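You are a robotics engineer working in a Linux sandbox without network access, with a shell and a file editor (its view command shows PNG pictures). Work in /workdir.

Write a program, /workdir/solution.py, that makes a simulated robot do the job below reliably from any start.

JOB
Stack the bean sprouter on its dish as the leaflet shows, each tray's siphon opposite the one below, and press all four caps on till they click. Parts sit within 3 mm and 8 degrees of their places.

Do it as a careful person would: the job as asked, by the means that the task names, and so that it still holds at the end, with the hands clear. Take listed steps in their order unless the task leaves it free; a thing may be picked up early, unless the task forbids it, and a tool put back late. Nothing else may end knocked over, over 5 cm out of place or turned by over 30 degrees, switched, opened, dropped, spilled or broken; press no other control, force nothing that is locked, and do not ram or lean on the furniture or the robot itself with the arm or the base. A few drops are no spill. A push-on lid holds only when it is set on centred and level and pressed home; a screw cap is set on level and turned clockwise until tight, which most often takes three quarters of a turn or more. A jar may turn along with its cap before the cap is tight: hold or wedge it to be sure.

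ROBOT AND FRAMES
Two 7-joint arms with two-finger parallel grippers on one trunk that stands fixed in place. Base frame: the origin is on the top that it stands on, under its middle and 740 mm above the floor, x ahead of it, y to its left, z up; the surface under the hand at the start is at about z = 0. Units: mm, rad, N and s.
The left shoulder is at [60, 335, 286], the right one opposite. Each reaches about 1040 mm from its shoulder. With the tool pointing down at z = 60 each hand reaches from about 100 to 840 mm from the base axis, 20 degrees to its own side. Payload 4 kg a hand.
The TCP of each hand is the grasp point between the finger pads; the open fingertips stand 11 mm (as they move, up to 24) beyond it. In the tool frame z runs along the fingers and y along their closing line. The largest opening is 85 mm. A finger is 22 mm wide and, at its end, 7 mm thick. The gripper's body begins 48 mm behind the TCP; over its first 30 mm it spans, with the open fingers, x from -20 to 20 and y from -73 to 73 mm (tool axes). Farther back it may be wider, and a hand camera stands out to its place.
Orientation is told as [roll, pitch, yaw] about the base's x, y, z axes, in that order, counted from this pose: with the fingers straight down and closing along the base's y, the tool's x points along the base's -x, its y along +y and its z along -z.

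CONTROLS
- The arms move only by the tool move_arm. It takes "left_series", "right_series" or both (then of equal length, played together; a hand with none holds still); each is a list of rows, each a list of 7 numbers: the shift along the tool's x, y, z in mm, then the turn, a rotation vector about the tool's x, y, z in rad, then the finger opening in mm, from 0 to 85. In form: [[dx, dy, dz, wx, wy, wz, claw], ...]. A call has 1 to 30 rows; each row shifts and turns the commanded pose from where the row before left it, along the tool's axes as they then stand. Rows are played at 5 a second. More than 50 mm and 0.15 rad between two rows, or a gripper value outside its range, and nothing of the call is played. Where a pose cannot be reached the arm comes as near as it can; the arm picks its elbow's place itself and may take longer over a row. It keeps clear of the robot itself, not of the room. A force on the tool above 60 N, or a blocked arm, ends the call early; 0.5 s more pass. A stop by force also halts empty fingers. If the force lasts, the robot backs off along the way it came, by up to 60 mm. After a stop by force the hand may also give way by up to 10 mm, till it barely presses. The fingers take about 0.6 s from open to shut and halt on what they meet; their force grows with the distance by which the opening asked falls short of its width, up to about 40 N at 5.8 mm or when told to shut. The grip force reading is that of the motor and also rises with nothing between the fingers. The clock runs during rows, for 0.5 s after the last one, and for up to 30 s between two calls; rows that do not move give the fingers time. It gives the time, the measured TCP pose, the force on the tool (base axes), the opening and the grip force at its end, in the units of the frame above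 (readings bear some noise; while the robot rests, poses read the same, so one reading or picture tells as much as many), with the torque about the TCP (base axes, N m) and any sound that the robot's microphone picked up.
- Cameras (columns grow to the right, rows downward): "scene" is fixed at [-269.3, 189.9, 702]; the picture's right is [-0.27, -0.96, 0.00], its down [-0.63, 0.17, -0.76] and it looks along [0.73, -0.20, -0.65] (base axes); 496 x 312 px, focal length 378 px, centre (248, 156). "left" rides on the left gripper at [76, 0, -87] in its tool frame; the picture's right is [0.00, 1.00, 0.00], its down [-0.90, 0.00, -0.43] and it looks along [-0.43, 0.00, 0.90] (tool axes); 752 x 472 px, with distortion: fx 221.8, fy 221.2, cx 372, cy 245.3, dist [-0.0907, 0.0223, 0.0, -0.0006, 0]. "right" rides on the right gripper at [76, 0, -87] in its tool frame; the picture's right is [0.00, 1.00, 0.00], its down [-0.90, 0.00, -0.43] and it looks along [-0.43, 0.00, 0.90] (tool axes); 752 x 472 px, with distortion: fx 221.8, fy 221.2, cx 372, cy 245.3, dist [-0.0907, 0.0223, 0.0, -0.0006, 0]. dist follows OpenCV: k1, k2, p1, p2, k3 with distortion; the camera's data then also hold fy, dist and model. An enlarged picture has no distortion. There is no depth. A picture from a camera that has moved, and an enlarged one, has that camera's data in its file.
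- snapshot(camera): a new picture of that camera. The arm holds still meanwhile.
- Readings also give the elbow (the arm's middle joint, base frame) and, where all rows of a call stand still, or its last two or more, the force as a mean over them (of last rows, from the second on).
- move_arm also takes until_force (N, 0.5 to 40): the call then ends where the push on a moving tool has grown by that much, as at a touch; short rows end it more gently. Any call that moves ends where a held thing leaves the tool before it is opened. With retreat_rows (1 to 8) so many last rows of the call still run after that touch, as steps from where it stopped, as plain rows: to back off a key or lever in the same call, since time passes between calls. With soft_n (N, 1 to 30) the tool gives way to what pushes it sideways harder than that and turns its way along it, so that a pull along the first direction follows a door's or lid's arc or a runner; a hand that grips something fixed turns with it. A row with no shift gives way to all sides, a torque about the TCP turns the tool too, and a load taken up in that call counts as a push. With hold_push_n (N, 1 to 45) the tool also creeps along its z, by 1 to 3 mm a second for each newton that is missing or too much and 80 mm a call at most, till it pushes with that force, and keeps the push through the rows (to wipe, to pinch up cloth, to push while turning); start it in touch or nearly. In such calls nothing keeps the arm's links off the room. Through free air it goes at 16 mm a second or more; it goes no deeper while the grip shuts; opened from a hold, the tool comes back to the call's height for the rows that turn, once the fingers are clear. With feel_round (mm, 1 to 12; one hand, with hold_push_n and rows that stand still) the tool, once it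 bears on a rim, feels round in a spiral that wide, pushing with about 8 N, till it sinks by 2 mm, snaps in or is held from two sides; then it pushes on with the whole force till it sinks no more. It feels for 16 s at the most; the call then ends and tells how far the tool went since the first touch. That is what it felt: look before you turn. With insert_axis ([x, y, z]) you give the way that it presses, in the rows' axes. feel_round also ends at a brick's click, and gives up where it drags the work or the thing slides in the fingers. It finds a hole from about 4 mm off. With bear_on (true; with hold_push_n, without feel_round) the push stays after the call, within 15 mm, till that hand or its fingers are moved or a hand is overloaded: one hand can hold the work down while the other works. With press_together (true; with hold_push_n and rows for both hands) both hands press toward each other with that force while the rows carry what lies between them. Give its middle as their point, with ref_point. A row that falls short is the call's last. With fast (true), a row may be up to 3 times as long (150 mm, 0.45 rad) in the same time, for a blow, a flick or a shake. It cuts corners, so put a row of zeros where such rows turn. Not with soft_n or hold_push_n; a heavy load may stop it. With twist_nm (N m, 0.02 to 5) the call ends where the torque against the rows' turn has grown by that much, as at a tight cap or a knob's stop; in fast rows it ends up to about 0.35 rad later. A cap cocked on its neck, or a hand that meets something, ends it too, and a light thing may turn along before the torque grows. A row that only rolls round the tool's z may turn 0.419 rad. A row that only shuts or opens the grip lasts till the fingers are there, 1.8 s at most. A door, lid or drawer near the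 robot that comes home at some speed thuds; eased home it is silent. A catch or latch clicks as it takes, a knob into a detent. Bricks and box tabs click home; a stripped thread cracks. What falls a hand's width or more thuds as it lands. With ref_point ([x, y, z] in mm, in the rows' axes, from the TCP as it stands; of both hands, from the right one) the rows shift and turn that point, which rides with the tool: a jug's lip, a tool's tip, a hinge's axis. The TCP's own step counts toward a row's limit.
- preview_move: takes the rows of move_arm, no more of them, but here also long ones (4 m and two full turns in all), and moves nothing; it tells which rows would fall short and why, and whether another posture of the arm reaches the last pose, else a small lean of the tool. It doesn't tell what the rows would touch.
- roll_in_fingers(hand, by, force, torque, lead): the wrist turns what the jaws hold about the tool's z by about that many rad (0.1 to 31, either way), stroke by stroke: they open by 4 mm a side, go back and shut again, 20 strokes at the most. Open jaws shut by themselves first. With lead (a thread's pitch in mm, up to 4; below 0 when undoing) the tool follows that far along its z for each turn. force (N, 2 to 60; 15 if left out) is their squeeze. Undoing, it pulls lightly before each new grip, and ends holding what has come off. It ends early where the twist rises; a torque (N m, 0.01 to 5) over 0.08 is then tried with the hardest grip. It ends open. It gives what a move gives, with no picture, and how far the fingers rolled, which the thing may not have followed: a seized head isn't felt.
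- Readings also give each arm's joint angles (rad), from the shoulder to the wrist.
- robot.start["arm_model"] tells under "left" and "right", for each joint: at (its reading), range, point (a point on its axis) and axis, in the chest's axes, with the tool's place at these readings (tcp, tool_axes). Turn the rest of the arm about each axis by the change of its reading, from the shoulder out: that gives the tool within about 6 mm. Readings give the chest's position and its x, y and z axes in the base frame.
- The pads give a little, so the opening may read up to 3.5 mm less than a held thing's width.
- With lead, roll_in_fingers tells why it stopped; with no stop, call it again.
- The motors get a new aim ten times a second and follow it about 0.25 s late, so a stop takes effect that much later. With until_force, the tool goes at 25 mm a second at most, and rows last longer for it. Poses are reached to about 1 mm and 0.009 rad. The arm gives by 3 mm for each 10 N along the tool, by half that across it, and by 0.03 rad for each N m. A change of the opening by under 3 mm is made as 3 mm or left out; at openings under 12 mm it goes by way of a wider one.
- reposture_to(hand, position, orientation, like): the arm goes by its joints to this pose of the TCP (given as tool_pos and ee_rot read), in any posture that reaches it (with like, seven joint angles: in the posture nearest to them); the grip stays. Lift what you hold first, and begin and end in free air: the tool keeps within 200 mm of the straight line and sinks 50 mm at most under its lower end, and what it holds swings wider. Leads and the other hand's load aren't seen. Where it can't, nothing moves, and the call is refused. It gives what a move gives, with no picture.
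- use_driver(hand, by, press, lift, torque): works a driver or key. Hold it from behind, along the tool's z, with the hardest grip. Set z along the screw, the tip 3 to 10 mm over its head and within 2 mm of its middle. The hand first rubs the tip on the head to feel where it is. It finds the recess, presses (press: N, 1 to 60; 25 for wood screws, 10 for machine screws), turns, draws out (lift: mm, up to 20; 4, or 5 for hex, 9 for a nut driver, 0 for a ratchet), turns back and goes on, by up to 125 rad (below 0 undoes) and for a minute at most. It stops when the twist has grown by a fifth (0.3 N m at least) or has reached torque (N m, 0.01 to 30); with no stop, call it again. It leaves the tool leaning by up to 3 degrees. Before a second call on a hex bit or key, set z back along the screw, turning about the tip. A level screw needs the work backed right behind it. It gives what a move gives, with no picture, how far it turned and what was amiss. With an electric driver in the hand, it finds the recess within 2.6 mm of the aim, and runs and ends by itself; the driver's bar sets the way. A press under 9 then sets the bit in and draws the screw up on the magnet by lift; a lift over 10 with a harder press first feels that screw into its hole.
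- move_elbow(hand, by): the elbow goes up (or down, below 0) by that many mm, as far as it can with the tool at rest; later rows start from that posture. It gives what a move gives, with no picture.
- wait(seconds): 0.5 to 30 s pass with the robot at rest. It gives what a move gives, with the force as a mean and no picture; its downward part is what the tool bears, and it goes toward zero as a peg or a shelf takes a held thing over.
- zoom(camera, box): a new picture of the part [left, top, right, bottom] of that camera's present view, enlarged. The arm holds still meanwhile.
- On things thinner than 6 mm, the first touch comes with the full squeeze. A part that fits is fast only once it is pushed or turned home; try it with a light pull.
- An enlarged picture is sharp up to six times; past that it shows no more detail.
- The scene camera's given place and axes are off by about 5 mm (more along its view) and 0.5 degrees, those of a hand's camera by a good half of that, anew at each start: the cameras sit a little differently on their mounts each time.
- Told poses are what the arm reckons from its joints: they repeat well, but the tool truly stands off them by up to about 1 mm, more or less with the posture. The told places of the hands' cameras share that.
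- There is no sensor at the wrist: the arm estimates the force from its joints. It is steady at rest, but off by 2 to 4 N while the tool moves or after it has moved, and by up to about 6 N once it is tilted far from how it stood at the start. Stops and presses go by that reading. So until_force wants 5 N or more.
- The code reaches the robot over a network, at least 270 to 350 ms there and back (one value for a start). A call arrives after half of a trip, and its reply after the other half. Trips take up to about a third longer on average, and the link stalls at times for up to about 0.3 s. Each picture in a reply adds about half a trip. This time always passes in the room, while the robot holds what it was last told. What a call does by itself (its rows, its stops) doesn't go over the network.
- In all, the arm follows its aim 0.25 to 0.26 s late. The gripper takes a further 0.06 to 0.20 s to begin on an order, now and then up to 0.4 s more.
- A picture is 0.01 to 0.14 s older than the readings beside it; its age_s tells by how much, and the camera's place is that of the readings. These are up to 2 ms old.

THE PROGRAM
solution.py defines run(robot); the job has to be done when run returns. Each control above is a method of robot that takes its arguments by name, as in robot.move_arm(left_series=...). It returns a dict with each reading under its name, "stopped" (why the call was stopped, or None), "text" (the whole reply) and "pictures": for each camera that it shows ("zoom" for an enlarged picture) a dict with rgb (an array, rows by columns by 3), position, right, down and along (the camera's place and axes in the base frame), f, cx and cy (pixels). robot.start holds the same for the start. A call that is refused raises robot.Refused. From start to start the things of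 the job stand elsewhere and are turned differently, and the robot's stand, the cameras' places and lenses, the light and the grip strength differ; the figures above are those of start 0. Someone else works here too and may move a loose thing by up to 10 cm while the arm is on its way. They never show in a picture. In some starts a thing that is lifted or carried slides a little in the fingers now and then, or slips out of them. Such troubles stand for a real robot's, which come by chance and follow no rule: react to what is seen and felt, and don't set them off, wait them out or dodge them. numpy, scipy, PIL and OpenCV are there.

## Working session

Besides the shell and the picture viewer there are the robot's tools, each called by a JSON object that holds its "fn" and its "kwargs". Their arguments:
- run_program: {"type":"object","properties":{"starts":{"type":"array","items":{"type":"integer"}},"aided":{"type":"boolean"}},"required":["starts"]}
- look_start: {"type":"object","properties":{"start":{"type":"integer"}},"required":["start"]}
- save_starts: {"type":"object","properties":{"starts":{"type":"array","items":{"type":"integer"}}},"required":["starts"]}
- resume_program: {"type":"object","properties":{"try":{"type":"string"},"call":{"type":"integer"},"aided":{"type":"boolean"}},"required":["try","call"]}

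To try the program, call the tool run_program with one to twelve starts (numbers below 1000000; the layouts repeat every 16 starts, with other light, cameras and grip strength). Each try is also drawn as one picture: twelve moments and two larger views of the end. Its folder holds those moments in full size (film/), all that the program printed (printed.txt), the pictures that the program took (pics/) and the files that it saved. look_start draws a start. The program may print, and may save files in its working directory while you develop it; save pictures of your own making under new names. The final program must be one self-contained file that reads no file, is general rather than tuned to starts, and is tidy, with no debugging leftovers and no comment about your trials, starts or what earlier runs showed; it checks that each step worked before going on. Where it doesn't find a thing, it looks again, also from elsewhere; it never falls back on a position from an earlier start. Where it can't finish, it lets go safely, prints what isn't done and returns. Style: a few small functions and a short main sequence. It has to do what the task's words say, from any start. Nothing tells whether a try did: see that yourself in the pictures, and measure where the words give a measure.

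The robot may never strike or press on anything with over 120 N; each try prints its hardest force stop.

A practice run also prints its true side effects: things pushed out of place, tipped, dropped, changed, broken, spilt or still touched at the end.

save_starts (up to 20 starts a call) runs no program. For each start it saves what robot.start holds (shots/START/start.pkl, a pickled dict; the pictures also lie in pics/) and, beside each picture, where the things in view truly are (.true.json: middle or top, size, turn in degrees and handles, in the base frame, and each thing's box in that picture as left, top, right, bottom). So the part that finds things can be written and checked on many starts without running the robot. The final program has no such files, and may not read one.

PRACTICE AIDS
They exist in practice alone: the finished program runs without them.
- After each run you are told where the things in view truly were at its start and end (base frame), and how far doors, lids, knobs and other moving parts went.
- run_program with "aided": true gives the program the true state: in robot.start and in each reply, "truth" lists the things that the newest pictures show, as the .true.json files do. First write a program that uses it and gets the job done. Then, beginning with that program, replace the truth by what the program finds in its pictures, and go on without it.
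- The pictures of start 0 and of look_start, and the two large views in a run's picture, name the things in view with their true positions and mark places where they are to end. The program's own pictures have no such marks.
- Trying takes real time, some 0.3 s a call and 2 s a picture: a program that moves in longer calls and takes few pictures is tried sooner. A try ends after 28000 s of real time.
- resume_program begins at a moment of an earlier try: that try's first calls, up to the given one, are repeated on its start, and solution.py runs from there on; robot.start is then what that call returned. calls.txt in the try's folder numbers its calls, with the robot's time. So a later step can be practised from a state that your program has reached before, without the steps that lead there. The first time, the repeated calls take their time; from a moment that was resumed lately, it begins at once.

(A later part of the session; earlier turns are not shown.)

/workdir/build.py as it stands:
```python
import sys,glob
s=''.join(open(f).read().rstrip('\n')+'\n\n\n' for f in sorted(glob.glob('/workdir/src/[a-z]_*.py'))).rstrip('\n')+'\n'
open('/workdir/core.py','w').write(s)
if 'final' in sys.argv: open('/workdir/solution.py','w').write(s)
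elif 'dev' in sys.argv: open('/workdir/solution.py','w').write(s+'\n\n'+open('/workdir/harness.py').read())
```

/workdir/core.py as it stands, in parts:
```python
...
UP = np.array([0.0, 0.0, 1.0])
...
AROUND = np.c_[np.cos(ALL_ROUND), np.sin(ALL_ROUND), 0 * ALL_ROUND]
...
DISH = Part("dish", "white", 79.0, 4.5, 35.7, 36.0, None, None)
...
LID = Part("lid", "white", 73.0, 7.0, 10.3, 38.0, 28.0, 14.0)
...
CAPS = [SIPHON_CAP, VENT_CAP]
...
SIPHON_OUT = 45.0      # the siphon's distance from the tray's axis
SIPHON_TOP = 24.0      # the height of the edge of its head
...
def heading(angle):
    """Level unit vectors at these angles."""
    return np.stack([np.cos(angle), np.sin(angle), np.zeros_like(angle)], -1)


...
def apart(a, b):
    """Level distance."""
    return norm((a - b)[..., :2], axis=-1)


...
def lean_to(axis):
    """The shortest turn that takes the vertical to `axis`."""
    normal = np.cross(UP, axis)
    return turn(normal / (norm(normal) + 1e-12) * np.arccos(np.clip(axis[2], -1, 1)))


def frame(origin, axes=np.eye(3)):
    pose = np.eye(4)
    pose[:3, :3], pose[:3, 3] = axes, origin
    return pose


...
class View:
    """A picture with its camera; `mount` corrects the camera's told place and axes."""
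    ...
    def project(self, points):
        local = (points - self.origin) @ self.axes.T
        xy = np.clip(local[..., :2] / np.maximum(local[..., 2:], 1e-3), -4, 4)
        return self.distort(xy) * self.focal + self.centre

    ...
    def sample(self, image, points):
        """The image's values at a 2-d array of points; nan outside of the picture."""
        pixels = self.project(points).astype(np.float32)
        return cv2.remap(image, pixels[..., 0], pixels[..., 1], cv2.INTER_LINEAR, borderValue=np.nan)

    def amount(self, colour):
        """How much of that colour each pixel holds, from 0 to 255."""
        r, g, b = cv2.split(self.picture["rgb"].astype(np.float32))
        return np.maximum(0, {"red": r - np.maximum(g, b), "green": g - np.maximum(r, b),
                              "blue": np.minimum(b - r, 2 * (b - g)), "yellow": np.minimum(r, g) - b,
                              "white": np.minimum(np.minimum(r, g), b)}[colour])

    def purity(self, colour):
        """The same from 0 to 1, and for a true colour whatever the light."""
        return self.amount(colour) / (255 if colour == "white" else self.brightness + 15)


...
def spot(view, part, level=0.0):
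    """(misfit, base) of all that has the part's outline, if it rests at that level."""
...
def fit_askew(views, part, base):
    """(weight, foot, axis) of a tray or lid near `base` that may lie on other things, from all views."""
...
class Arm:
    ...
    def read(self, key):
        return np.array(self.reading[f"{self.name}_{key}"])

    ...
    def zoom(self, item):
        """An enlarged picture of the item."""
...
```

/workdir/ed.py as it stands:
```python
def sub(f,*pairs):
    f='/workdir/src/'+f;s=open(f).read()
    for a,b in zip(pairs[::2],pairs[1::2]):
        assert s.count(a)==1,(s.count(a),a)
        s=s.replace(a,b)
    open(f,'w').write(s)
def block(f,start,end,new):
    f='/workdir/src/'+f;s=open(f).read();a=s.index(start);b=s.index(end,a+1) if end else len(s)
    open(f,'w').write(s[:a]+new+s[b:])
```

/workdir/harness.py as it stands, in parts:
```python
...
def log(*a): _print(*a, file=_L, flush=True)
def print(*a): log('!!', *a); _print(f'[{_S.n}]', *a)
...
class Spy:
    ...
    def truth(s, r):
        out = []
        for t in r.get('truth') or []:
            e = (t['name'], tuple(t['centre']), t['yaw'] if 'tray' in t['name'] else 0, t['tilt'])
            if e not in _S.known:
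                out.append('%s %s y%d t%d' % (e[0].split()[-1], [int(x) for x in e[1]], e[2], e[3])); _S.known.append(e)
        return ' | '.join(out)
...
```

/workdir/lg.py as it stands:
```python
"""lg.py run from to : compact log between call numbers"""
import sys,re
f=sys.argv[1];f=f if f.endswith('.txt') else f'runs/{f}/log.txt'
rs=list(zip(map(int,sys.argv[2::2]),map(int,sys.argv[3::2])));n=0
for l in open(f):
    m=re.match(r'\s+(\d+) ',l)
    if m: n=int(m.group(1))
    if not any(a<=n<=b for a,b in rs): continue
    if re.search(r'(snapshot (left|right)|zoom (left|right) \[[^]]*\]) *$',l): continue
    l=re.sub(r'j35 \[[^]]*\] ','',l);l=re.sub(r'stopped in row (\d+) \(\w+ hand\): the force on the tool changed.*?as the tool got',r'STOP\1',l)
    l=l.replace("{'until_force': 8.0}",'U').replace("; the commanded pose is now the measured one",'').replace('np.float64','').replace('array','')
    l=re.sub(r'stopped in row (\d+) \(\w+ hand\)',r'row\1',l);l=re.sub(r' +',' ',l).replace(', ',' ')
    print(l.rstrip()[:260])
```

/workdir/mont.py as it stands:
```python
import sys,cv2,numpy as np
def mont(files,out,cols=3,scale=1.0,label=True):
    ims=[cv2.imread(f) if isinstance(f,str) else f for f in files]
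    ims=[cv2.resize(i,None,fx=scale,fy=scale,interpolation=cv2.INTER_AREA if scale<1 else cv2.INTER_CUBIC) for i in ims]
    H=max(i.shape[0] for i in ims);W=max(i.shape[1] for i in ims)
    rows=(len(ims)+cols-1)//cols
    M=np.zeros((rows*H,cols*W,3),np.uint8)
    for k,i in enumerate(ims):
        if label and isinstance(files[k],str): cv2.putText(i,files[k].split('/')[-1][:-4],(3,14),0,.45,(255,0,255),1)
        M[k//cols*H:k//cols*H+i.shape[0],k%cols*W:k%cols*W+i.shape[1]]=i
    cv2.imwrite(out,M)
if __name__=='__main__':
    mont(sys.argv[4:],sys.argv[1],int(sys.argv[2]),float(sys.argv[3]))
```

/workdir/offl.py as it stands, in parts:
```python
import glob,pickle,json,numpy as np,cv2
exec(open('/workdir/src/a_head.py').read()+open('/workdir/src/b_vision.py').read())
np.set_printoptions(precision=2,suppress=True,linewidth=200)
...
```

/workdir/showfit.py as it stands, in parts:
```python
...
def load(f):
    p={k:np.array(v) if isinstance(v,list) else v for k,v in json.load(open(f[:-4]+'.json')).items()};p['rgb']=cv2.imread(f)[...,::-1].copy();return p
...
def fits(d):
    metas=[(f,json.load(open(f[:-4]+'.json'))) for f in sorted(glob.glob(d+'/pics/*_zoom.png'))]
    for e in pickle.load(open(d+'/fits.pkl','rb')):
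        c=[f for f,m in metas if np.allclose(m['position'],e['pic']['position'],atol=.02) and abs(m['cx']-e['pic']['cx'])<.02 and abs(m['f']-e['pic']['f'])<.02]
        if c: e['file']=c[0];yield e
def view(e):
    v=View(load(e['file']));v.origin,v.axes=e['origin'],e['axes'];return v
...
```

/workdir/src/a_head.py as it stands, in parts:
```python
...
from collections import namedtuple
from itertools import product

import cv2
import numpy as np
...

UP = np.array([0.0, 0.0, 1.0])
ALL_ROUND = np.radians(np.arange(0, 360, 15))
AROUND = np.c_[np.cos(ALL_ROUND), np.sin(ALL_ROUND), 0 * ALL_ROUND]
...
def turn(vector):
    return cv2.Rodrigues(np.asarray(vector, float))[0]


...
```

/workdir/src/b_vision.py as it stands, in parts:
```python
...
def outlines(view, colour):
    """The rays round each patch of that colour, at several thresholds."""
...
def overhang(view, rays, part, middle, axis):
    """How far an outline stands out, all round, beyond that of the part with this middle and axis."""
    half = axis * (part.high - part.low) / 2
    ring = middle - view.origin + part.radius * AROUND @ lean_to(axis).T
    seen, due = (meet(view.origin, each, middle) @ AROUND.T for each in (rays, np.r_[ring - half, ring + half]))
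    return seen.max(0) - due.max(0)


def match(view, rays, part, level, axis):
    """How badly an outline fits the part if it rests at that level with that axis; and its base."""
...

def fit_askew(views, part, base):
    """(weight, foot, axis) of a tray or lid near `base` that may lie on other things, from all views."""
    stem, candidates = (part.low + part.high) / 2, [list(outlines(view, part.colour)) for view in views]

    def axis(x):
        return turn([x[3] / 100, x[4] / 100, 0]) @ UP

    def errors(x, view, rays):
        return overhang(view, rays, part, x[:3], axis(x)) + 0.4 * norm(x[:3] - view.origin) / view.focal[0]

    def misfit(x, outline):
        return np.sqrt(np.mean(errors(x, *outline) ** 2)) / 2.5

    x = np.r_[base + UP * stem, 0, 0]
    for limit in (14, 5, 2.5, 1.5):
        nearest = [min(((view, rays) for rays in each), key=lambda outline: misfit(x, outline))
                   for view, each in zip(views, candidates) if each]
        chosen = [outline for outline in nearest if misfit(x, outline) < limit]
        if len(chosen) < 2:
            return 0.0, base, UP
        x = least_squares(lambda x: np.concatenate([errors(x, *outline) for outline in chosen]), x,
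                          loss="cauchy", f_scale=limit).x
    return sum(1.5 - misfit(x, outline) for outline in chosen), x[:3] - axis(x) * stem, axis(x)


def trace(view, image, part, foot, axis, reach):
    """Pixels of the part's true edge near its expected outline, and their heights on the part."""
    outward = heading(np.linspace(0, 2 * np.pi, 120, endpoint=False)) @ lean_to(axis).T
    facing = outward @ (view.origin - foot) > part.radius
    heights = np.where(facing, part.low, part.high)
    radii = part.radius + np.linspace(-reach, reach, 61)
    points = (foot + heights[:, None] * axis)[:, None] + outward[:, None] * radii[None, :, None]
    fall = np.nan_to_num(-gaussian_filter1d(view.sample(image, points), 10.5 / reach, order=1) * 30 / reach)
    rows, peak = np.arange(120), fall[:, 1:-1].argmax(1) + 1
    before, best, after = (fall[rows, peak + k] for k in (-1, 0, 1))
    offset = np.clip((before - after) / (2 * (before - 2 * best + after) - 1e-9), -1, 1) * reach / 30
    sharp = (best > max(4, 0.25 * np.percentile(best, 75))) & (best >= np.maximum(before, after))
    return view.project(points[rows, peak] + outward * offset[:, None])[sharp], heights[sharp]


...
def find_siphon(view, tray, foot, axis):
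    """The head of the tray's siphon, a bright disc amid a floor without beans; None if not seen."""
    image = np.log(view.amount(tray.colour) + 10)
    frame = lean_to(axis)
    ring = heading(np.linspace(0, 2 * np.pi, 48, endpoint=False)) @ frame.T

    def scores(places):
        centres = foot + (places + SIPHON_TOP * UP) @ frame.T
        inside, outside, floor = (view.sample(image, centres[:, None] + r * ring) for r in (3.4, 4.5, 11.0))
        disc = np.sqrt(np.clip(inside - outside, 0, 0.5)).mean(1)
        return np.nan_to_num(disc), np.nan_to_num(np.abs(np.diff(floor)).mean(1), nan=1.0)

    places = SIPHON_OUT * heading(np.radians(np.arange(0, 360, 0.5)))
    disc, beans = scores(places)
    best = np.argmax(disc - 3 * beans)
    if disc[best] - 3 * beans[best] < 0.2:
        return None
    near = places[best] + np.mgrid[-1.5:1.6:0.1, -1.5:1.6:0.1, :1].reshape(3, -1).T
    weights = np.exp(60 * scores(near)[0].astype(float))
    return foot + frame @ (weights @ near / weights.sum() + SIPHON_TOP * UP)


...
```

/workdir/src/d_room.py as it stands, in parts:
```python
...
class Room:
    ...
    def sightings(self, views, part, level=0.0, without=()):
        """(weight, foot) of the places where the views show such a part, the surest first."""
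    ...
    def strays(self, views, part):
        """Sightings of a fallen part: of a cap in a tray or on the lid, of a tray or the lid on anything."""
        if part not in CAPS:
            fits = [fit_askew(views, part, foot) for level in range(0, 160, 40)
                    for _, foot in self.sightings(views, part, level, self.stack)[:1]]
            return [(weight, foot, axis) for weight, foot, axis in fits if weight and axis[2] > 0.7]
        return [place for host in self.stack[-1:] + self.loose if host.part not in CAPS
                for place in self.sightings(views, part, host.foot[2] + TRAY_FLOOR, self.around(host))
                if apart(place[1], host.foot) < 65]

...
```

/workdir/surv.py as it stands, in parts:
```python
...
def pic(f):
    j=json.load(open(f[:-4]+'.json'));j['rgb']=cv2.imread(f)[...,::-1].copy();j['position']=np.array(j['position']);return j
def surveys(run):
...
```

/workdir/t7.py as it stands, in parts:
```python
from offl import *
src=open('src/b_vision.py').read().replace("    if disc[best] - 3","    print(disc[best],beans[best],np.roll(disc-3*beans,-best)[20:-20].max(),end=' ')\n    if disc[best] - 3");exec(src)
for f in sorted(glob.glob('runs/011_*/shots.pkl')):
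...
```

View /tmp/m.png

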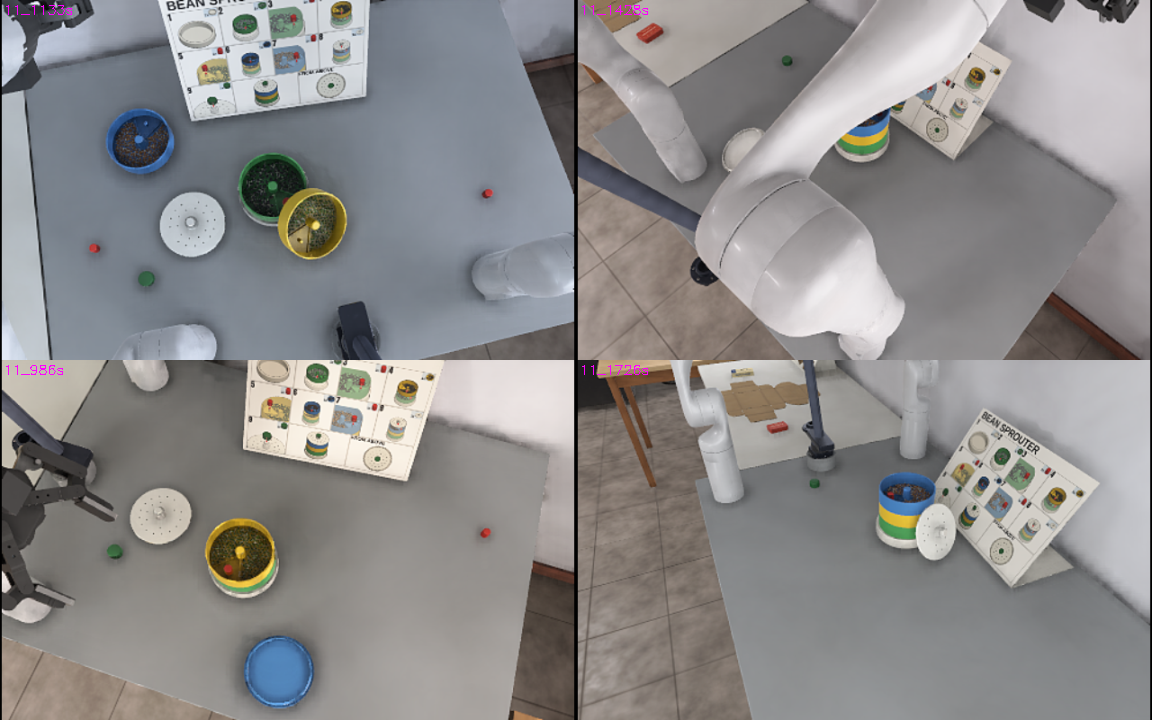

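```bash
cd /workdir && cat > t22.py <<'EOF'
from surv import *
import sys,pickle
# all find_siphon calls with scores, against the truth
def zooms(run):
    files=[f for f in sorted(glob.glob(f'runs/{run}/pics/*_zoom.png'))]
    ns=[int(m.group(1)) for m in re.finditer(r'\n\s+(\d+) zoom',open(f'runs/{run}/log.txt').read())]
    return dict(zip(ns,files))
def score(view,tray,foot,axis):
    image = np.log(view.amount(tray.colour) + 10);frame = lean_to(axis)
    ring = heading(np.linspace(0, 2 * np.pi, 48, endpoint=False)) @ frame.T
    places = SIPHON_OUT * heading(np.radians(np.arange(0, 360, 0.5)))
    centres = foot + (places + SIPHON_TOP * UP) @ frame.T
    inside, outside, floor = (view.sample(image, centres[:, None] + r * ring) for r in (3.4, 4.5, 11.0))
    return np.nan_to_num(np.sqrt(np.clip(inside - outside, 0, 0.5)).mean(1)), np.nan_to_num(np.abs(np.diff(floor)).mean(1), nan=1.0)
P={p.name:p for p in TRAYS};out=[]
for run in sorted(glob.glob('runs/02[678]_*')+glob.glob('runs/018_*')):
    run=run[5:];Z=zooms(run);log=open(f'runs/{run}/log.txt').read()
    for e in pickle.load(open(f'runs/{run}/fits.pkl','rb')):
        if e['part'] not in P or e['out'][2]<.25: continue
        m=re.search(r'\n\s+%d zoom[^\n]*\n\s+fit [^\n]*\n\s+find_siphon ([^\n]*)'%e['n'],log)
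        if not m: continue
        v=View(pic(Z[e['n']]));v.origin,v.axes=e['origin'],e['axes']
        d,b=score(v,P[e['part']],*e['out'][:2]);s=d-3*b;k=s.argmax();far=np.abs((np.arange(720)-k+360)%720-360)>30;k2=np.where(far,s,-9).argmax()
        out.append((run,e['n'],e['part'],s[k],d[k],b[k],k/2,s[k2],d[k2],b[k2],Z[e['n']]))
pickle.dump(out,open('/tmp/sip.pkl','wb'))
print(len(out));print('best hist',np.histogram([o[3] for o in out],np.arange(-.3,.75,.05)))
print('second hist',np.histogram([o[7] for o in out],np.arange(-.3,.75,.05))[0])
for o in sorted(out,key=lambda o:o[3]):
    if .1<o[3]<.3: print(o[0],o[1],o[2],'s %.2f d %.2f b %.3f yaw %.0f | %.2f'%o[3:8])
EOF
python3 t22.py
```

```text
339
best hist (array([ 0,  0,  0,  0,  0,  4, 13, 14,  4, 21, 31, 26, 67, 92, 56, 11,  0,  0,  0,  0]), array([-0.3 , -0.25, -0.2 , -0.15, -0.1 , -0.05, -0.  ,  0.05,  0.1 ,  0.15,  0.2 ,  0.25,  0.3 ,  0.35,  0.4 ,  0.45,  0.5 ,  0.55,  0.6 ,  0.65,  0.7 ]))
second hist [  0   0   0   2  18  94 134  74  13   4   0   0   0   0   0   0   0   0   0   0]
026_start36 223 blue tray s 0.10 d 0.26 b 0.053 yaw 254 | 0.09
026_start38 129 yellow tray s 0.11 d 0.41 b 0.102 yaw 75 | 0.02
026_start37 147 yellow tray s 0.13 d 0.26 b 0.044 yaw 30 | 0.00
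028_start12 140 green tray s 0.13 d 0.36 b 0.078 yaw 74 | -0.04
028_start14 202 yellow tray s 0.15 d 0.23 b 0.026 yaw 80 | 0.07
027_start2 263 yellow tray s 0.15 d 0.27 b 0.038 yaw 300 | 0.04
018_start18 122 yellow tray s 0.15 d 0.26 b 0.035 yaw 238 | 0.01
027_start6 151 green tray s 0.16 d 0.27 b 0.036 yaw 271 | 0.00
028_start13 122 green tray s 0.16 d 0.55 b 0.129 yaw 26 | 0.13
026_start33 195 blue tray s 0.16 d 0.46 b 0.101 yaw 330 | 0.08
026_start36 71 green tray s 0.16 d 0.28 b 0.040 yaw 256 | 0.03
018_start21 57 green tray s 0.17 d 0.34 b 0.058 yaw 275 | 0.06
026_start39 72 green tray s 0.17 d 0.45 b 0.093 yaw 16 | 0.02
026_start33 87 green tray s 0.17 d 0.33 b 0.054 yaw 330 | 0.04
027_start13 112 green tray s 0.17 d 0.33 b 0.054 yaw 7 | 0.05
026_start37 168 yellow tray s 0.17 d 0.30 b 0.041 yaw 32 | 0.07
028_start8 354 blue tray s 0.17 d 0.43 b 0.085 yaw 301 | 0.16
026_start35 244 blue tray s 0.18 d 0.30 b 0.043 yaw 318 | 0.09
026_start38 95 green tray s 0.18 d 0.27 b 0.032 yaw 254 | 0.04
018_start19 261 blue tray s 0.18 d 0.30 b 0.040 yaw 284 | 0.00
028_start4 126 green tray s 0.18 d 0.31 b 0.041 yaw 210 | 0.11
026_start33 67 green tray s 0.19 d 0.34 b 0.052 yaw 330 | -0.04
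026_start35 272 blue tray s 0.19 d 0.30 b 0.038 yaw 318 | -0.00
026_start32 119 yellow tray s 0.19 d 0.38 b 0.063 yaw 344 | 0.12
018_start12 146 green tray s 0.19 d 0.43 b 0.080 yaw 105 | -0.02
027_start2 187 green tray s 0.20 d 0.42 b 0.073 yaw 122 | 0.01
018_start17 212 blue tray s 0.20 d 0.31 b 0.037 yaw 332 | -0.00
026_start36 54 green tray s 0.20 d 0.37 b 0.057 yaw 254 | -0.03
028_start13 251 yellow tray s 0.21 d 0.31 b 0.035 yaw 164 | -0.01
026_start32 97 yellow tray s 0.21 d 0.31 b 0.035 yaw 346 | 0.03
028_start9 122 green tray s 0.21 d 0.34 b 0.044 yaw 316 | 0.02
018_start27 122 yellow tray s 0.21 d 0.33 b 0.038 yaw 16 | 0.00
026_start34 50 green tray s 0.21 d 0.37 b 0.052 yaw 60 | 0.07
018_start18 50 green tray s 0.22 d 0.36 b 0.048 yaw 61 | 0.04
026_start35 191 yellow tray s 0.22 d 0.39 b 0.059 yaw 138 | 0.05
018_start19 168 yellow tray s 0.22 d 0.35 b 0.044 yaw 105 | -0.02
018_start21 158 blue tray s 0.22 d 0.38 b 0.053 yaw 276 | 0.09
027_start6 118 green tray s 0.23 d 0.35 b 0.039 yaw 268 | 0.01
027_start12 57 green tray s 0.23 d 0.37 b 0.048 yaw 78 | 0.01
018_start17 246 blue tray s 0.23 d 0.36 b 0.043 yaw 332 | 0.08
018_start17 63 green tray s 0.23 d 0.35 b 0.040 yaw 329 | -0.02
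027_start6 365 blue tray s 0.23 d 0.35 b 0.038 yaw 271 | 0.19
027_start13 144 green tray s 0.23 d 0.33 b 0.033 yaw 344 | 0.04
028_start13 410 blue tray s 0.23 d 0.33 b 0.031 yaw 344 | 0.04
018_start19 238 blue tray s 0.23 d 0.34 b 0.035 yaw 286 | -0.03
018_start17 83 green tray s 0.23 d 0.36 b 0.041 yaw 332 | 0.05
018_start17 128 yellow tray s 0.24 d 0.31 b 0.026 yaw 150 | 0.04
027_start6 344 blue tray s 0.24 d 0.35 b 0.039 yaw 269 | 0.19
026_start34 148 yellow tray s 0.24 d 0.32 b 0.028 yaw 240 | 0.00
028_start12 236 yellow tray s 0.24 d 0.29 b 0.016 yaw 144 | 0.05
027_start2 281 yellow tray s 0.24 d 0.32 b 0.028 yaw 300 | -0.00
026_start37 89 green tray s 0.24 d 0.38 b 0.046 yaw 210 | 0.00
028_start8 124 green tray s 0.24 d 0.34 b 0.032 yaw 301 | 0.05
028_start14 356 blue tray s 0.25 d 0.27 b 0.009 yaw 12 | 0.14
027_start6 331 blue tray s 0.25 d 0.33 b 0.029 yaw 286 | -0.01
018_start18 70 green tray s 0.25 d 0.35 b 0.034 yaw 59 | 0.05
028_start13 141 green tray s 0.26 d 0.36 b 0.033 yaw 345 | 0.02
018_start12 91 green tray s 0.26 d 0.37 b 0.036 yaw 104 | 0.07
026_start39 42 green tray s 0.26 d 0.37 b 0.035 yaw 66 | -0.09
026_start35 72 green tray s 0.26 d 0.39 b 0.042 yaw 316 | 0.03
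028_start14 104 green tray s 0.26 d 0.37 b 0.035 yaw 266 | 0.06
028_start13 230 yellow tray s 0.27 d 0.35 b 0.027 yaw 165 | 0.04
028_start9 103 green tray s 0.27 d 0.40 b 0.042 yaw 312 | 0.08
018_start21 105 yellow tray s 0.27 d 0.36 b 0.029 yaw 98 | 0.01
018_start12 194 yellow tray s 0.28 d 0.40 b 0.039 yaw 282 | 0.09
028_start12 252 yellow tray s 0.28 d 0.34 b 0.021 yaw 255 | 0.11
028_start13 389 blue tray s 0.28 d 0.40 b 0.040 yaw 344 | 0.08
026_start38 150 yellow tray s 0.28 d 0.34 b 0.021 yaw 75 | 0.10
027_start13 115 green tray s 0.28 d 0.35 b 0.023 yaw 6 | -0.04
026_start38 63 green tray s 0.28 d 0.38 b 0.032 yaw 254 | 0.01
026_start38 56 green tray s 0.28 d 0.40 b 0.039 yaw 254 | -0.07
028_start8 230 yellow tray s 0.29 d 0.38 b 0.031 yaw 121 | 0.01
026_start33 130 yellow tray s 0.29 d 0.37 b 0.029 yaw 150 | 0.04
028_start8 105 green tray s 0.29 d 0.41 b 0.041 yaw 300 | 0.02
028_start14 41 green tray s 0.29 d 0.38 b 0.031 yaw 166 | -0.01
018_start27 102 yellow tray s 0.29 d 0.40 b 0.035 yaw 14 | 0.01
028_start13 59 green tray s 0.29 d 0.36 b 0.024 yaw 10 | -0.01
027_start6 195 yellow tray s 0.29 d 0.35 b 0.019 yaw 78 | 0.04
027_start6 125 green tray s 0.29 d 0.37 b 0.026 yaw 270 | 0.01
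028_start13 112 green tray s 0.29 d 0.39 b 0.032 yaw 7 | -0.02
026_start35 221 blue tray s 0.29 d 0.40 b 0.037 yaw 318 | 0.01
028_start14 235 yellow tray s 0.30 d 0.36 b 0.020 yaw 80 | 0.05
```

```bash
cd /workdir && cat > t23.py <<'EOF'
from surv import *
import pickle
from mont import mont
out=pickle.load(open('/tmp/sip.pkl','rb'));P={p.name:p for p in TRAYS};rows=[];ims=[]
F={}
for o in out:
    run=o[0]
    if run not in F: F[run]={e['n']:e for e in pickle.load(open(f'runs/{run}/fits.pkl','rb'))}
    e=F[run][o[1]];v=View(pic(o[10]));v.origin,v.axes=e['origin'],e['axes'];tray=P[o[2]];foot,axis=e['out'][:2]
    image = np.log(v.amount(tray.colour) + 10);frame = lean_to(axis)
    ring = heading(np.linspace(0, 2 * np.pi, 48, endpoint=False)) @ frame.T
    centres = foot + (SIPHON_OUT * heading(np.radians(np.arange(0, 360, 0.5))) + SIPHON_TOP * UP) @ frame.T
    inside, outside, floor = (v.sample(image, centres[:, None] + r * ring) for r in (3.4, 4.5, 11.0))
    s=np.nan_to_num(np.sqrt(np.clip(inside - outside, 0, 0.5)).mean(1))-3*np.nan_to_num(np.abs(np.diff(floor)).mean(1), nan=1.0)
    k=s.argmax();far=np.abs((np.arange(720)-k+360)%720-360)>30;k2=np.where(far,s,-9).argmax()
    pu=v.sample(v.purity(tray.colour),centres[:,None]+2.5*ring).min(1)
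    rows.append((s[k],pu[k],s[k2],pu[k2],o[2],run,o[1]))
    if (run,o[1]) in (('028_start14',356),('027_start6',365),('028_start8',354)):
        im=v.picture['rgb'][...,::-1].copy()
        for kk,c in ((k,(0,0,255)),(k2,(0,255,255))): cv2.circle(im,tuple(v.project(centres[kk]).astype(int).tolist()),14,c,1)
        ims.append(im);print(rows[-1])
mont(ims,'/tmp/m.png',3,.65)
for c in P:
    a=[r for r in rows if r[4]==c and r[0]>.2];print(c,len(a),'purity of accepted',np.sort([r[1] for r in a])[:8],np.median([r[1] for r in a]))
    print('   seconds >.08',[(round(float(r[2]),2),round(float(r[3]),2)) for r in rows if r[4]==c and r[2]>.08])
EOF
python3 t23.py
```

```text
(np.float32(0.23204666), np.float32(0.40502977), np.float32(0.1896589), np.float32(0.0), 'blue tray', '027_start6', 365)
(np.float32(0.24593893), np.float32(0.0), np.float32(0.14421734), np.float32(0.40765464), 'blue tray', '028_start14', 356)
(np.float32(0.1745762), np.float32(0.47881317), np.float32(0.15893658), np.float32(0.0), 'blue tray', '028_start8', 354)
green tray 100 purity of accepted [0.2  0.24 0.24 0.24 0.24 0.24 0.26 0.26] 0.314724
   seconds >.08 [(0.12, 0.07), (0.13, 0.27), (0.11, 0.19)]
yellow tray 104 purity of accepted [0.31 0.33 0.33 0.34 0.34 0.35 0.35 0.36] 0.43122184
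   seconds >.08 [(0.09, 0.43), (0.12, 0.24), (0.08, 0.26), (0.12, 0.08), (0.1, 0.36), (0.1, 0.42), (0.09, 0.37), (0.08, 0.42), (0.11, 0.35), (0.09, 0.31), (0.09, 0.39), (0.08, 0.4)]
blue tray 79 purity of accepted [0.   0.31 0.32 0.37 0.38 0.38 0.38 0.38] 0.44449037
   seconds >.08 [(0.08, 0.4), (0.12, 0.0), (0.08, 0.0), (0.1, 0.0), (0.12, 0.0), (0.14, 0.0), (0.09, 0.0), (0.09, 0.0), (0.1, 0.0), (0.08, 0.24), (0.09, 0.0), (0.09, 0.0), (0.12, 0.0), (0.09, 0.0), (0.15, 0.0), (0.11, 0.0), (0.19, 0.0), (0.09, 0.0), (0.19, 0.0), (0.1, 0.0), (0.13, 0.0), (0.09, 0.39), (0.14, 0.41), (0.16, 0.0)]
```

View /tmp/m.png

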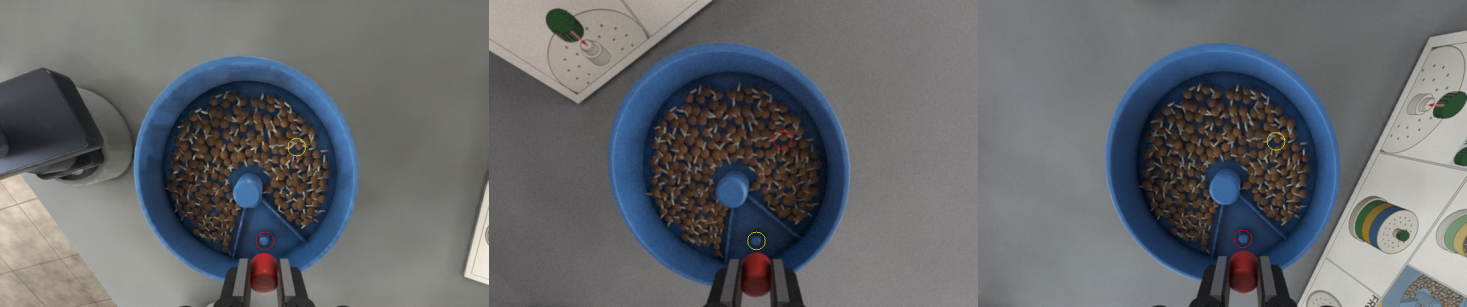

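```bash
cd /workdir && cat > t24.py <<'EOF'
from surv import *
import pickle
out=pickle.load(open('/tmp/sip.pkl','rb'));P={p.name:p for p in TRAYS};rows=[];F={}
for o in out:
    run=o[0]
    if run not in F: F[run]={e['n']:e for e in pickle.load(open(f'runs/{run}/fits.pkl','rb'))}
    e=F[run][o[1]];v=View(pic(o[10]));v.origin,v.axes=e['origin'],e['axes'];tray=P[o[2]];foot,axis=e['out'][:2]
    image = np.log(v.amount(tray.colour) + 10);frame = lean_to(axis)
    ring = heading(np.linspace(0, 2 * np.pi, 48, endpoint=False)) @ frame.T
    centres = foot + (SIPHON_OUT * heading(np.radians(np.arange(0, 360, 0.5))) + SIPHON_TOP * UP) @ frame.T
    inside, outside, floor = (v.sample(image, centres[:, None] + r * ring) for r in (3.4, 4.5, 11.0))
    s=np.nan_to_num(np.sqrt(np.clip(inside - outside, 0, 0.5)).mean(1))-3*np.nan_to_num(np.abs(np.diff(floor)).mean(1), nan=1.0)
    am=np.nan_to_num(np.exp(inside.min(1))-10);k0=s.argmax();s0=s[k0]
    s=np.where(am>6,s,-1)
    k=s.argmax();far=np.abs((np.arange(720)-k+360)%720-360)>30;k2=np.where(far,s,-9).argmax()
    rows.append((s0,am[k0],s[k],s[k2],o[2],run,o[1],k/2))
for c in P:
    a=[r for r in rows if r[4]==c and r[0]>.2];print(c,len(a),'amount of accepted',np.sort([r[1] for r in a])[:8])
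    print('   top seconds',np.sort([r[3] for r in rows if r[4]==c])[-6:])
print([(r[5],r[6],round(float(r[2]),2),r[7]) for r in rows if .05<r[2]<.15])
EOF
python3 t24.py
```

```text
green tray 100 amount of accepted [20.25 21.27 22.21 23.49 24.68 25.17 25.64 25.67]
   top seconds [0.04 0.04 0.04 0.05 0.05 0.11]
yellow tray 104 amount of accepted [49.23 49.53 49.81 50.93 50.98 52.4  52.65 52.8 ]
   top seconds [0.09 0.1  0.1  0.11 0.12 0.12]
blue tray 79 amount of accepted [-0.   26.83 31.38 42.21 43.   43.87 44.04 44.29]
   top seconds [0.05 0.06 0.06 0.07 0.08 0.09]
[('018_start12', 311, 0.08, np.float64(105.0)), ('018_start27', 58, 0.05, np.float64(206.0)), ('026_start33', 195, 0.12, np.float64(329.0)), ('026_start35', 52, 0.08, np.float64(317.5)), ('026_start36', 132, 0.07, np.float64(87.5)), ('026_start36', 223, 0.1, np.float64(254.0)), ('026_start37', 147, 0.13, np.float64(30.0)), ('026_start38', 129, 0.11, np.float64(75.0)), ('026_start39', 165, 0.06, np.float64(345.5)), ('028_start12', 140, 0.13, np.float64(73.5)), ('028_start12', 245, 0.08, np.float64(14.0)), ('028_start12', 313, 0.06, np.float64(200.0)), ('028_start12', 333, 0.05, np.float64(201.5)), ('028_start12', 353, 0.06, np.float64(344.0)), ('028_start12', 373, 0.05, np.float64(198.5)), ('028_start12', 393, 0.07, np.float64(156.5)), ('028_start13', 122, 0.13, np.float64(346.0)), ('028_start14', 356, 0.14, np.float64(260.0)), ('028_start9', 316, 0.06, np.float64(288.5))]
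```

```bash
cd /workdir && cat > t25.py <<'EOF'
from surv import *
import time,sys
P={p.name:p for p in [DISH,LID,*TRAYS,*CAPS]}
for run,n0,name in (('028_start13',291,'blue tray'),('028_start4',174,'yellow tray'),('028_start14',440,'lid')):
    part=P[name];S=surveys(run);n,views,stock,truth=next(x for x in S if x[0]>n0)
    print(run,n,truth,len(views),stock)
    top=np.array([x[1] for x in stock if x[0] in('dish','green tray','yellow tray','blue tray') and apart(np.array(x[1]),np.array(stock[0][1]))<10][-1],float)
    for level in range(0,160,40):
        f=sorted([e for v in views for e in spot(v,part,level)],key=lambda e:e[0])[:2]
        for mis,base in f:
            w,foot,axis=fit_askew(views,part,base);print('  ',level,'%.2f'%mis,base.round(),'-> w %.2f'%w,(foot+axis*part.top/2).round(),'tilt %.0f'%np.degrees(np.arccos(axis[2])))
    for b in [top+UP*40]+list(top*[1,1,0]+UP*40+100*AROUND[::3]):
        w,foot,axis=fit_askew(views,part,b);print('   ring',b.round(),'-> w %.2f'%w,(foot+axis*part.top/2).round(),'tilt %.0f'%np.degrees(np.arccos(axis[2])))
EOF
python3 t25.py; python3 lg.py 028_start13 290 296 331 380 | grep -v " repo " | cut -c1-200 | head -40
```

```text
028_start13 333 ('tray', [200, 36, 132], 17) 12 [('dish', [213, 32, 0]), ('green tray', [213, 32, 29]), ('yellow tray', [213, 31, 67]), ('lid', [322, 322, 0]), ('vent cap', [201, 460, 0]), ('siphon cap', [204, -325, 0])]
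   ring [213.  31. 107.] -> w 2.84 [200.  35. 134.] tilt 12
   ring [313.  31.  40.] -> w 0.00 [313.  31.  62.] tilt 0
   ring [284. 102.  40.] -> w 0.00 [284. 102.  62.] tilt 0
   ring [213. 131.  40.] -> w 0.00 [213. 131.  62.] tilt 0
   ring [142. 102.  40.] -> w 0.77 [204.  28. 131.] tilt 95
   ring [113.  31.  40.] -> w 0.49 [194.  33. 127.] tilt 48
   ring [142. -40.  40.] -> w 2.84 [200.  35. 134.] tilt 12
   ring [213. -69.  40.] -> w 0.00 [213. -69.  62.] tilt 0
   ring [284. -40.  40.] -> w 0.00 [284. -40.  62.] tilt 0
028_start4 217 ('tray', [252, 32, 59], 39) 12 [('dish', [350, 96, 0]), ('green tray', [350, 96, 29]), ('blue tray', [532, 368, 0]), ('lid', [319, 288, 0]), ('vent cap', [222, 406, 0]), ('siphon cap', [237, -378, 0]), ('siphon cap', [312, 509, 0])]
   ring [350.  96.  69.] -> w 0.00 [350.  96.  92.] tilt 0
   ring [450.  96.  40.] -> w 0.00 [450.  96.  62.] tilt 0
   ring [421. 167.  40.] -> w 0.00 [421. 167.  62.] tilt 0
   ring [350. 196.  40.] -> w 0.00 [350. 196.  62.] tilt 0
   ring [279. 167.  40.] -> w 0.00 [279. 167.  62.] tilt 0
   ring [250.  96.  40.] -> w 0.00 [250.  96.  62.] tilt 0
   ring [279.  25.  40.] -> w 6.68 [254.  32.  59.] tilt 37
   ring [350.  -4.  40.] -> w 0.00 [350.  -4.  62.] tilt 0
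   ring [421.  25.  40.] -> w 0.00 [421.  25.  62.] tilt 0
028_start14 481 ('lid', [559, 125, 70], 64) 11 [('dish', [448, 87, 0]), ('green tray', [448, 87, 29]), ('yellow tray', [447, 87, 67]), ('blue tray', [447, 86, 105]), ('vent cap', [117, -65, 0])]
   ring [447.  86. 145.] -> w 0.00 [447.  86. 164.] tilt 0
   ring [547.  86.  40.] -> w 2.88 [559. 124.  71.] tilt 64
   ring [518. 157.  40.] -> w 0.00 [518. 157.  59.] tilt 0
   ring [447. 186.  40.] -> w 0.00 [447. 186.  59.] tilt 0
   ring [376. 157.  40.] -> w 0.00 [376. 157.  59.] tilt 0
   ring [347.  86.  40.] -> w 0.00 [347.  86.  59.] tilt 0
   ring [376.  15.  40.] -> w 0.00 [376.  15.  59.] tilt 0
   ring [447. -14.  40.] -> w 0.00 [447. -14.  59.] tilt 0
   ring [518.  15.  40.] -> w 0.00 [518.  15.  59.] tilt 0
!! DROP blue tray on yellow tray off 27 [188. 39. 159.]
 291 t743 move l [188.2 38.9 206.5] [ 0. -0. 1.99] F [-1.4 -1.0 0.1] g 34.6 0.1 tray [200 36 132] y114 t17 | cap [168 45 89] y0 t0
!! Trouble: the blue tray slipped out of the fingers.
> free_hands
 292 t745 move l [187.8 39.2 256.3] [ 0. -0. 1.99] F [-1.8 1.5 -0.2] g 34.6 0.1
 293 t746 move l [187.3 39.7 291.8] [ 0. -0. 1.99] F [-2.8 0.0 -0.4] g 85.1 0.1
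> survey
 stock [('dish' [213 32 0]) ('green tray' [213 32 29]) ('yellow tray' [213 31 67]) ('lid' [322 322 0]) ('vent cap' [201 460 0]) ('siphon cap' [204 -325 0])]
!! Trouble: the blue tray was not found.
> free_hands
> survey
 stock [('dish' [213 32 0]) ('green tray' [213 32 29]) ('yellow tray' [213 31 67]) ('blue tray' [195 37 112]) ('lid' [322 322 0]) ('vent cap' [201 461 0]) ('siphon cap' [205 -324 0])]
> approach blue tray[195.06 36.66 112.31]
 fit blue tray from [195.06 36.66 112.31] to [193.14 37.41 111.22] axis [16.85 -4.57] share 1.00
 find_siphon (([181.97 75.52 143.06]) (106.3) (39.71))
 fit blue tray from [193.14 37.41 111.22] to [193.24 37.39 111.43] axis [16.95 -4.37] share 1.00
 find_siphon (([181.96 75.61 143.2 ]) (106.4) (39.85))
> take right blue tray[193.24 37.39 111.43] [206.94 33.86 155.52]
```

```bash
cd /workdir && cat > /tmp/e.py <<'EOF'
from ed import *
block('b_vision.py', 'def fit_askew(', 'def trace(', '''def spot_askew(views, part):
    """(weight, foot, axis) of a tray or lid that may lie on other things, fitted to all views at once."""
    seen = [[(view, rays) for rays in outlines(view, part.colour)] for view in views]
    seen, stem = [each for each in seen if each], (part.low + part.high) / 2

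    def axis(x):
        return turn([x[3] / 100, x[4] / 100, 0]) @ UP

    def errors(x, view, rays):
        return overhang(view, rays, part, x[:3], axis(x)) + 0.4 * norm(x[:3] - view.origin) / view.focal[0]

    for each in seen:
        _, base = min((match(*outline, part, 40.0, UP) for outline in each), key=first)
        x = np.r_[base + UP * stem, 0, 0]
        for limit in (14, 10, 5, 2.5, 1.5):
            nearest = [min(((norm(errors(x, *outline)) / 12, outline) for outline in each), key=first)
                       for each in seen]
            chosen = [(misfit, outline) for misfit, outline in nearest if misfit < limit]
            if not chosen:
                break
            x = least_squares(lambda x: np.concatenate([errors(x, *outline) for _, outline in chosen]), x,
                              loss="cauchy", f_scale=limit, max_nfev=20).x
        if len(chosen) > 1 and axis(x)[2] > 0.7:
            yield sum(1.5 - misfit for misfit, _ in chosen), x[:3] - axis(x) * stem, axis(x)


''')
sub('d_room.py', """            fits = [fit_askew(views, part, foot) for level in range(0, 160, 40)
                    for _, foot in self.sightings(views, part, level, self.stack)[:1]]
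            return [(weight, foot, axis) for weight, foot, axis in fits if weight and axis[2] > 0.7]
""", """            return list(spot_askew(views, part))
""")
sub('a_head.py', 'from itertools import product\n', 'from itertools import product\nfrom operator import itemgetter\n',
    'UP = np.array([0.0, 0.0, 1.0])\n', 'first = itemgetter(0)\nUP = np.array([0.0, 0.0, 1.0])\n')
sub('b_vision.py', """        disc = np.sqrt(np.clip(inside - outside, 0, 0.5)).mean(1)
""", """        disc = np.sqrt(np.clip(inside - outside, 0, 0.5)).mean(1) * (inside.min(1) > np.log(16))
""", "if disc[best] - 3 * beans[best] < 0.2:", "if disc[best] - 3 * beans[best] < 0.17:")
EOF
PYTHONPATH=. python3 /tmp/e.py; sed -i -E 's/key=lambda (entry|place|way): \1\[0\]([,)])/key=first\2/; s/key=lambda (entry|place|way): -\1\[0\]\)/key=first, reverse=True)/' src/*.py; grep -n "key=" src/*.py | cut -c1-150; python3 build.py dev
cat > t21.py <<'EOF'
from surv import *
import time,sys
P={p.name:p for p in [DISH,LID,*TRAYS,*CAPS]}
for run in sorted(glob.glob('runs/02[78]_*')):
    run=run[5:];S=surveys(run);log=open(f'runs/{run}/log.txt').read()
    for m in re.finditer(r'\n\s+(\d+) t\d+ [^\n]*\n!! Trouble: the (\w+ tray|lid) slipped',log):
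        n=int(m.group(1));part=P[m.group(2)];_,views,stock,truth=next(x for x in S if x[0]>n)
        print(run,n,part.name[:5],truth[1:],end=' ')
        for vs in (views[:2],views[:4],views)[:1+(len(views)>2)+(len(views)>4)]:
            t=time.time();f=sorted(spot_askew(vs,part),key=first,reverse=True)
            print('|',len(vs),*(['w%.1f'%f[0][0],(f[0][1]+f[0][2]*part.top/2-truth[1]).round().astype(int),'%.0f'%np.degrees(np.arccos(f[0][2][2]))] if f else ['-']),end=' ')
        print('%.1fs'%(time.time()-t))
EOF
python3 t21.py
```

```text
src/a_head.py:57:    rating, thing = max(rated, key=first, default=(-np.inf, None))
src/b_vision.py:96:    found = sorted((entry for entry in found if entry[0] < 1.5), key=first)
src/b_vision.py:113:        _, base = min((match(*outline, part, 40.0, UP) for outline in each), key=first)
src/b_vision.py:116:            nearest = [min(((norm(errors(x, *outline)) / 12, outline) for outline in each), key=first)
src/b_vision.py:229:                                  key=lambda way: way[0] - 0.3 * abs(way[2] @ expected), default=(np.inf, base, UP))
src/d_room.py:120:        return min(hosts, key=lambda host: apart(host.foot, cap.foot))
src/d_room.py:128:        for misfit, foot in sorted(found, key=first):
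src/d_room.py:134:        return sorted(places, key=first, reverse=True)
src/d_room.py:153:        for part in sorted(dict.fromkeys(self.todo), key=lambda part: -part.radius):
src/d_room.py:155:            places = sorted(places, key=first, reverse=True)[:self.todo.count(part)]
src/d_room.py:169:            distance, weight, foot = min(places, key=first, default=(np.inf, 0, None))
src/e_move.py:91:    for arm in sorted(room.arms, key=lambda arm: -abs(arm.pose[1, 3])):
src/f_plan.py:37:    return sorted(ways, key=first, reverse=True)
src/f_plan.py:70:    return [foot for foot in sorted(TABLE_SPOTS, key=lambda foot: apart(foot, item.foot))
src/g_job.py:83:    item = min(items, key=lambda item: (not item.astray, apart(item.base, room.stack[-1].foot)))
027_start12 65 green ([594, -118, 63], 4) | 2 w1.7 [ 2  0 -1] 4 | 4 w2.6 [ 2 -1 -1] 5 | 11 w6.9 [ 2 -1 -1] 5 1.9s
027_start13 65 green ([209, -303, 36], 12) | 2 w2.3 [ 0  0 -2] 11 | 4 w3.0 [-1 -2 -3] 11 | 12 w5.2 [-1 -1 -1] 11 2.3s
027_start13 172 yello ([431, 197, 47], 23) | 2 w1.9 [ 1 -1 -3] 21 | 4 w3.3 [ 0 -2 -3] 21 | 12 w6.3 [ 0 -2 -1] 20 3.2s
027_start2 47 green ([199, -150, 23], 0) | 2 w1.5 [106  -4  24] 21 | 4 w2.6 [105  -5  23] 22 | 11 w5.7 [105  -5  23] 22 2.1s
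027_start2 213 yello ([497, 97, 97], 0) | 2 w2.2 [ 1 -2 -1] 1 | 4 w3.6 [ 1 -2 -2] 1 | 11 w7.7 [ 1 -2 -1] 0 2.5s
027_start2 389 lid ([674, 250, 19], 180) | 2 - | 4 - 1.1s
027_start4 51 green ([364, 320, 40], 17) | 2 w2.0 [-1  2 -3] 16 | 4 w2.8 [-2  2 -9] 15 | 12 w4.6 [ 0  1 -2] 15 2.0s
027_start6 53 green ([136, -215, 41], 17) | 2 w1.8 [ 2  1 -1] 13 | 4 w2.6 [ 1  0 -2] 13 | 10 w5.4 [ 1  0 -2] 13 1.4s
027_start6 201 yello ([346, -525, 31], 7) | 2 - | 4 - | 10 w2.4 [2 3 0] 8 2.0s
027_start6 296 blue  ([215, 151, 40], 16) | 2 w2.2 [2 1 1] 16 | 4 w2.9 [2 0 2] 16 | 10 w6.5 [2 0 1] 15 1.3s
027_start6 401 lid ([-707, -90, -721], 0) | 2 - | 4 - | 10 - 4.5s
027_start9 50 green ([514, -28, 44], 20) | 2 w2.1 [1 0 1] 19 | 4 w3.6 [ 1  0 -1] 20 | 12 w9.2 [0 0 0] 20 3.3s
028_start12 64 green ([126, 48, 33], 10) | 2 - | 4 - | 11 w2.6 [-1 -1 -4] 12 2.6s
028_start12 188 yello ([251, -43, 19], 0) | 2 w1.4 [ 45 -35  20] 19 | 4 w1.5 [ 45 -34  20] 16 | 11 w5.2 [ 43 -36  21] 19 4.1s
028_start12 296 blue  ([636, -302, 23], 180) | 2 - | 4 w1.7 [  3  -4 -10] 1 0.3s
028_start13 65 green ([210, -299, 34], 11) | 2 w2.3 [ 2  0 -1] 9 | 4 w1.9 [ 1 -1 -2] 12 | 12 w4.4 [ 0 -2  0] 10 2.6s
028_start13 169 yello ([431, 192, 48], 24) | 2 w2.0 [ 1 -1 -2] 21 | 4 w3.0 [ 0 -1 -2] 22 | 12 w6.3 [ 0 -1 -1] 21 3.0s
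028_start13 291 blue  ([200, 36, 132], 17) | 2 - | 4 - | 12 w2.7 [ 0 -1  2] 12 2.1s
028_start14 47 green ([302, -221, 19], 0) | 2 w2.2 [10 91  9] 4 | 4 w4.0 [ 9 90  9] 4 | 11 w8.6 [ 9 91 10] 5 2.1s
028_start14 147 yello ([443, 78, 95], 10) | 2 w1.8 [ 0  0 -2] 10 | 4 w3.3 [-1  0 -3] 9 | 11 w6.6 [-1  0 -2] 9 3.2s
028_start14 263 blue  ([159, -84, 30], 7) | 2 - | 4 w1.5 [ 0  1 -2] 9 | 11 w6.0 [-1  1  0] 10 2.1s
028_start14 440 lid ([559, 125, 70], 64) | 2 - | 4 - | 11 - 4.7s
028_start4 72 green ([355, 312, 43], 19) | 2 w2.2 [ 0  0 -2] 18 | 4 w2.7 [ 0  1 -3] 18 | 12 w5.3 [ 0 -1 -1] 18 1.9s
028_start4 174 yello ([252, 32, 59], 39) | 2 w2.0 [3 0 1] 36 | 4 w2.4 [2 0 0] 36 | 12 w6.5 [2 0 0] 37 3.3s
028_start8 50 green ([497, 138, 43], 20) | 2 w2.1 [ 2  0 -2] 18 | 4 w3.6 [ 1  0 -2] 18 | 12 w8.2 [ 1  0 -2] 19 2.3s
028_start8 153 yello ([441, -360, 31], 7) | 2 w2.4 [ 1  0 -3] 6 | 4 w3.5 [ 1  0 -4] 5 | 12 w5.5 [ 1  0 -3] 4 2.3s
028_start8 255 blue  ([298, 331, 40], 16) | 2 w2.2 [ 0  2 -4] 14 | 4 w3.2 [-1  2 -5] 13 | 12 w5.7 [-1  1 -4] 14 1.9s
028_start8 381 lid ([412, 71, 166], 7) | 2 - | 4 - | 12 - 6.0s
028_start9 50 green ([514, -30, 44], 20) | 2 w1.9 [1 0 0] 19 | 4 w3.1 [ 1  0 -1] 20 | 12 w8.3 [ 0  0 -1] 20 2.8s
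028_start9 143 yello ([546, -411, 33], 9) | 2 - | 4 w2.2 [1 0 0] 10 | 8 w2.7 [ 1  0 -4] 9 1.4s
028_start9 235 blue  ([213, 190, 19], 0) | 2 w1.1 [ 94 -67  10] 6 | 4 w2.3 [ 93 -66   8] 6 | 12 w5.5 [ 92 -67   8] 7 2.5s
028_start9 348 lid ([217, 218, 21], 158) | 2 - | 4 - | 12 - 7.1s
```

```bash
cd /workdir && cat > /tmp/e.py <<'EOF'
from ed import *
sub('b_vision.py', "min((match(*outline, part, 40.0, UP) for outline in each), key=first)", "min((match(*outline, part, level, UP) for outline in each for level in (20, 80, 140)), key=first)")
EOF
PYTHONPATH=. python3 /tmp/e.py; python3 build.py dev; python3 t21.py | grep "lid\|blue"
```

```text
027_start2 389 lid ([674, 250, 19], 180) | 2 - | 4 - 1.3s
027_start6 296 blue  ([215, 151, 40], 16) | 2 w2.2 [2 1 1] 16 | 4 w2.9 [2 0 2] 16 | 10 w6.5 [2 0 1] 15 1.3s
027_start6 401 lid ([-707, -90, -721], 0) | 2 - | 4 - | 10 - 4.8s
028_start12 296 blue  ([636, -302, 23], 180) | 2 - | 4 w1.7 [  3  -4 -10] 1 0.3s
028_start13 291 blue  ([200, 36, 132], 17) | 2 - | 4 - | 12 w2.7 [ 0 -1  2] 12 2.4s
028_start14 263 blue  ([159, -84, 30], 7) | 2 - | 4 w1.5 [ 0  1 -2] 9 | 11 w6.0 [-1  1  0] 10 2.1s
028_start14 440 lid ([559, 125, 70], 64) | 2 - | 4 - | 11 - 5.3s
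028_start8 255 blue  ([298, 331, 40], 16) | 2 w2.2 [ 0  2 -4] 14 | 4 w3.2 [-1  2 -5] 13 | 12 w5.7 [-1  1 -4] 14 2.2s
028_start8 381 lid ([412, 71, 166], 7) | 2 w2.6 [-1  0  1] 6 | 4 w4.8 [-2 -1  0] 6 | 12 w10.3 [-2 -1  1] 7 8.0s
028_start9 235 blue  ([213, 190, 19], 0) | 2 w1.1 [ 94 -67  10] 6 | 4 w2.3 [ 93 -66   8] 6 | 12 w5.5 [ 92 -67   8] 7 2.6s
028_start9 348 lid ([217, 218, 21], 158) | 2 - | 4 - | 12 - 7.2s
```

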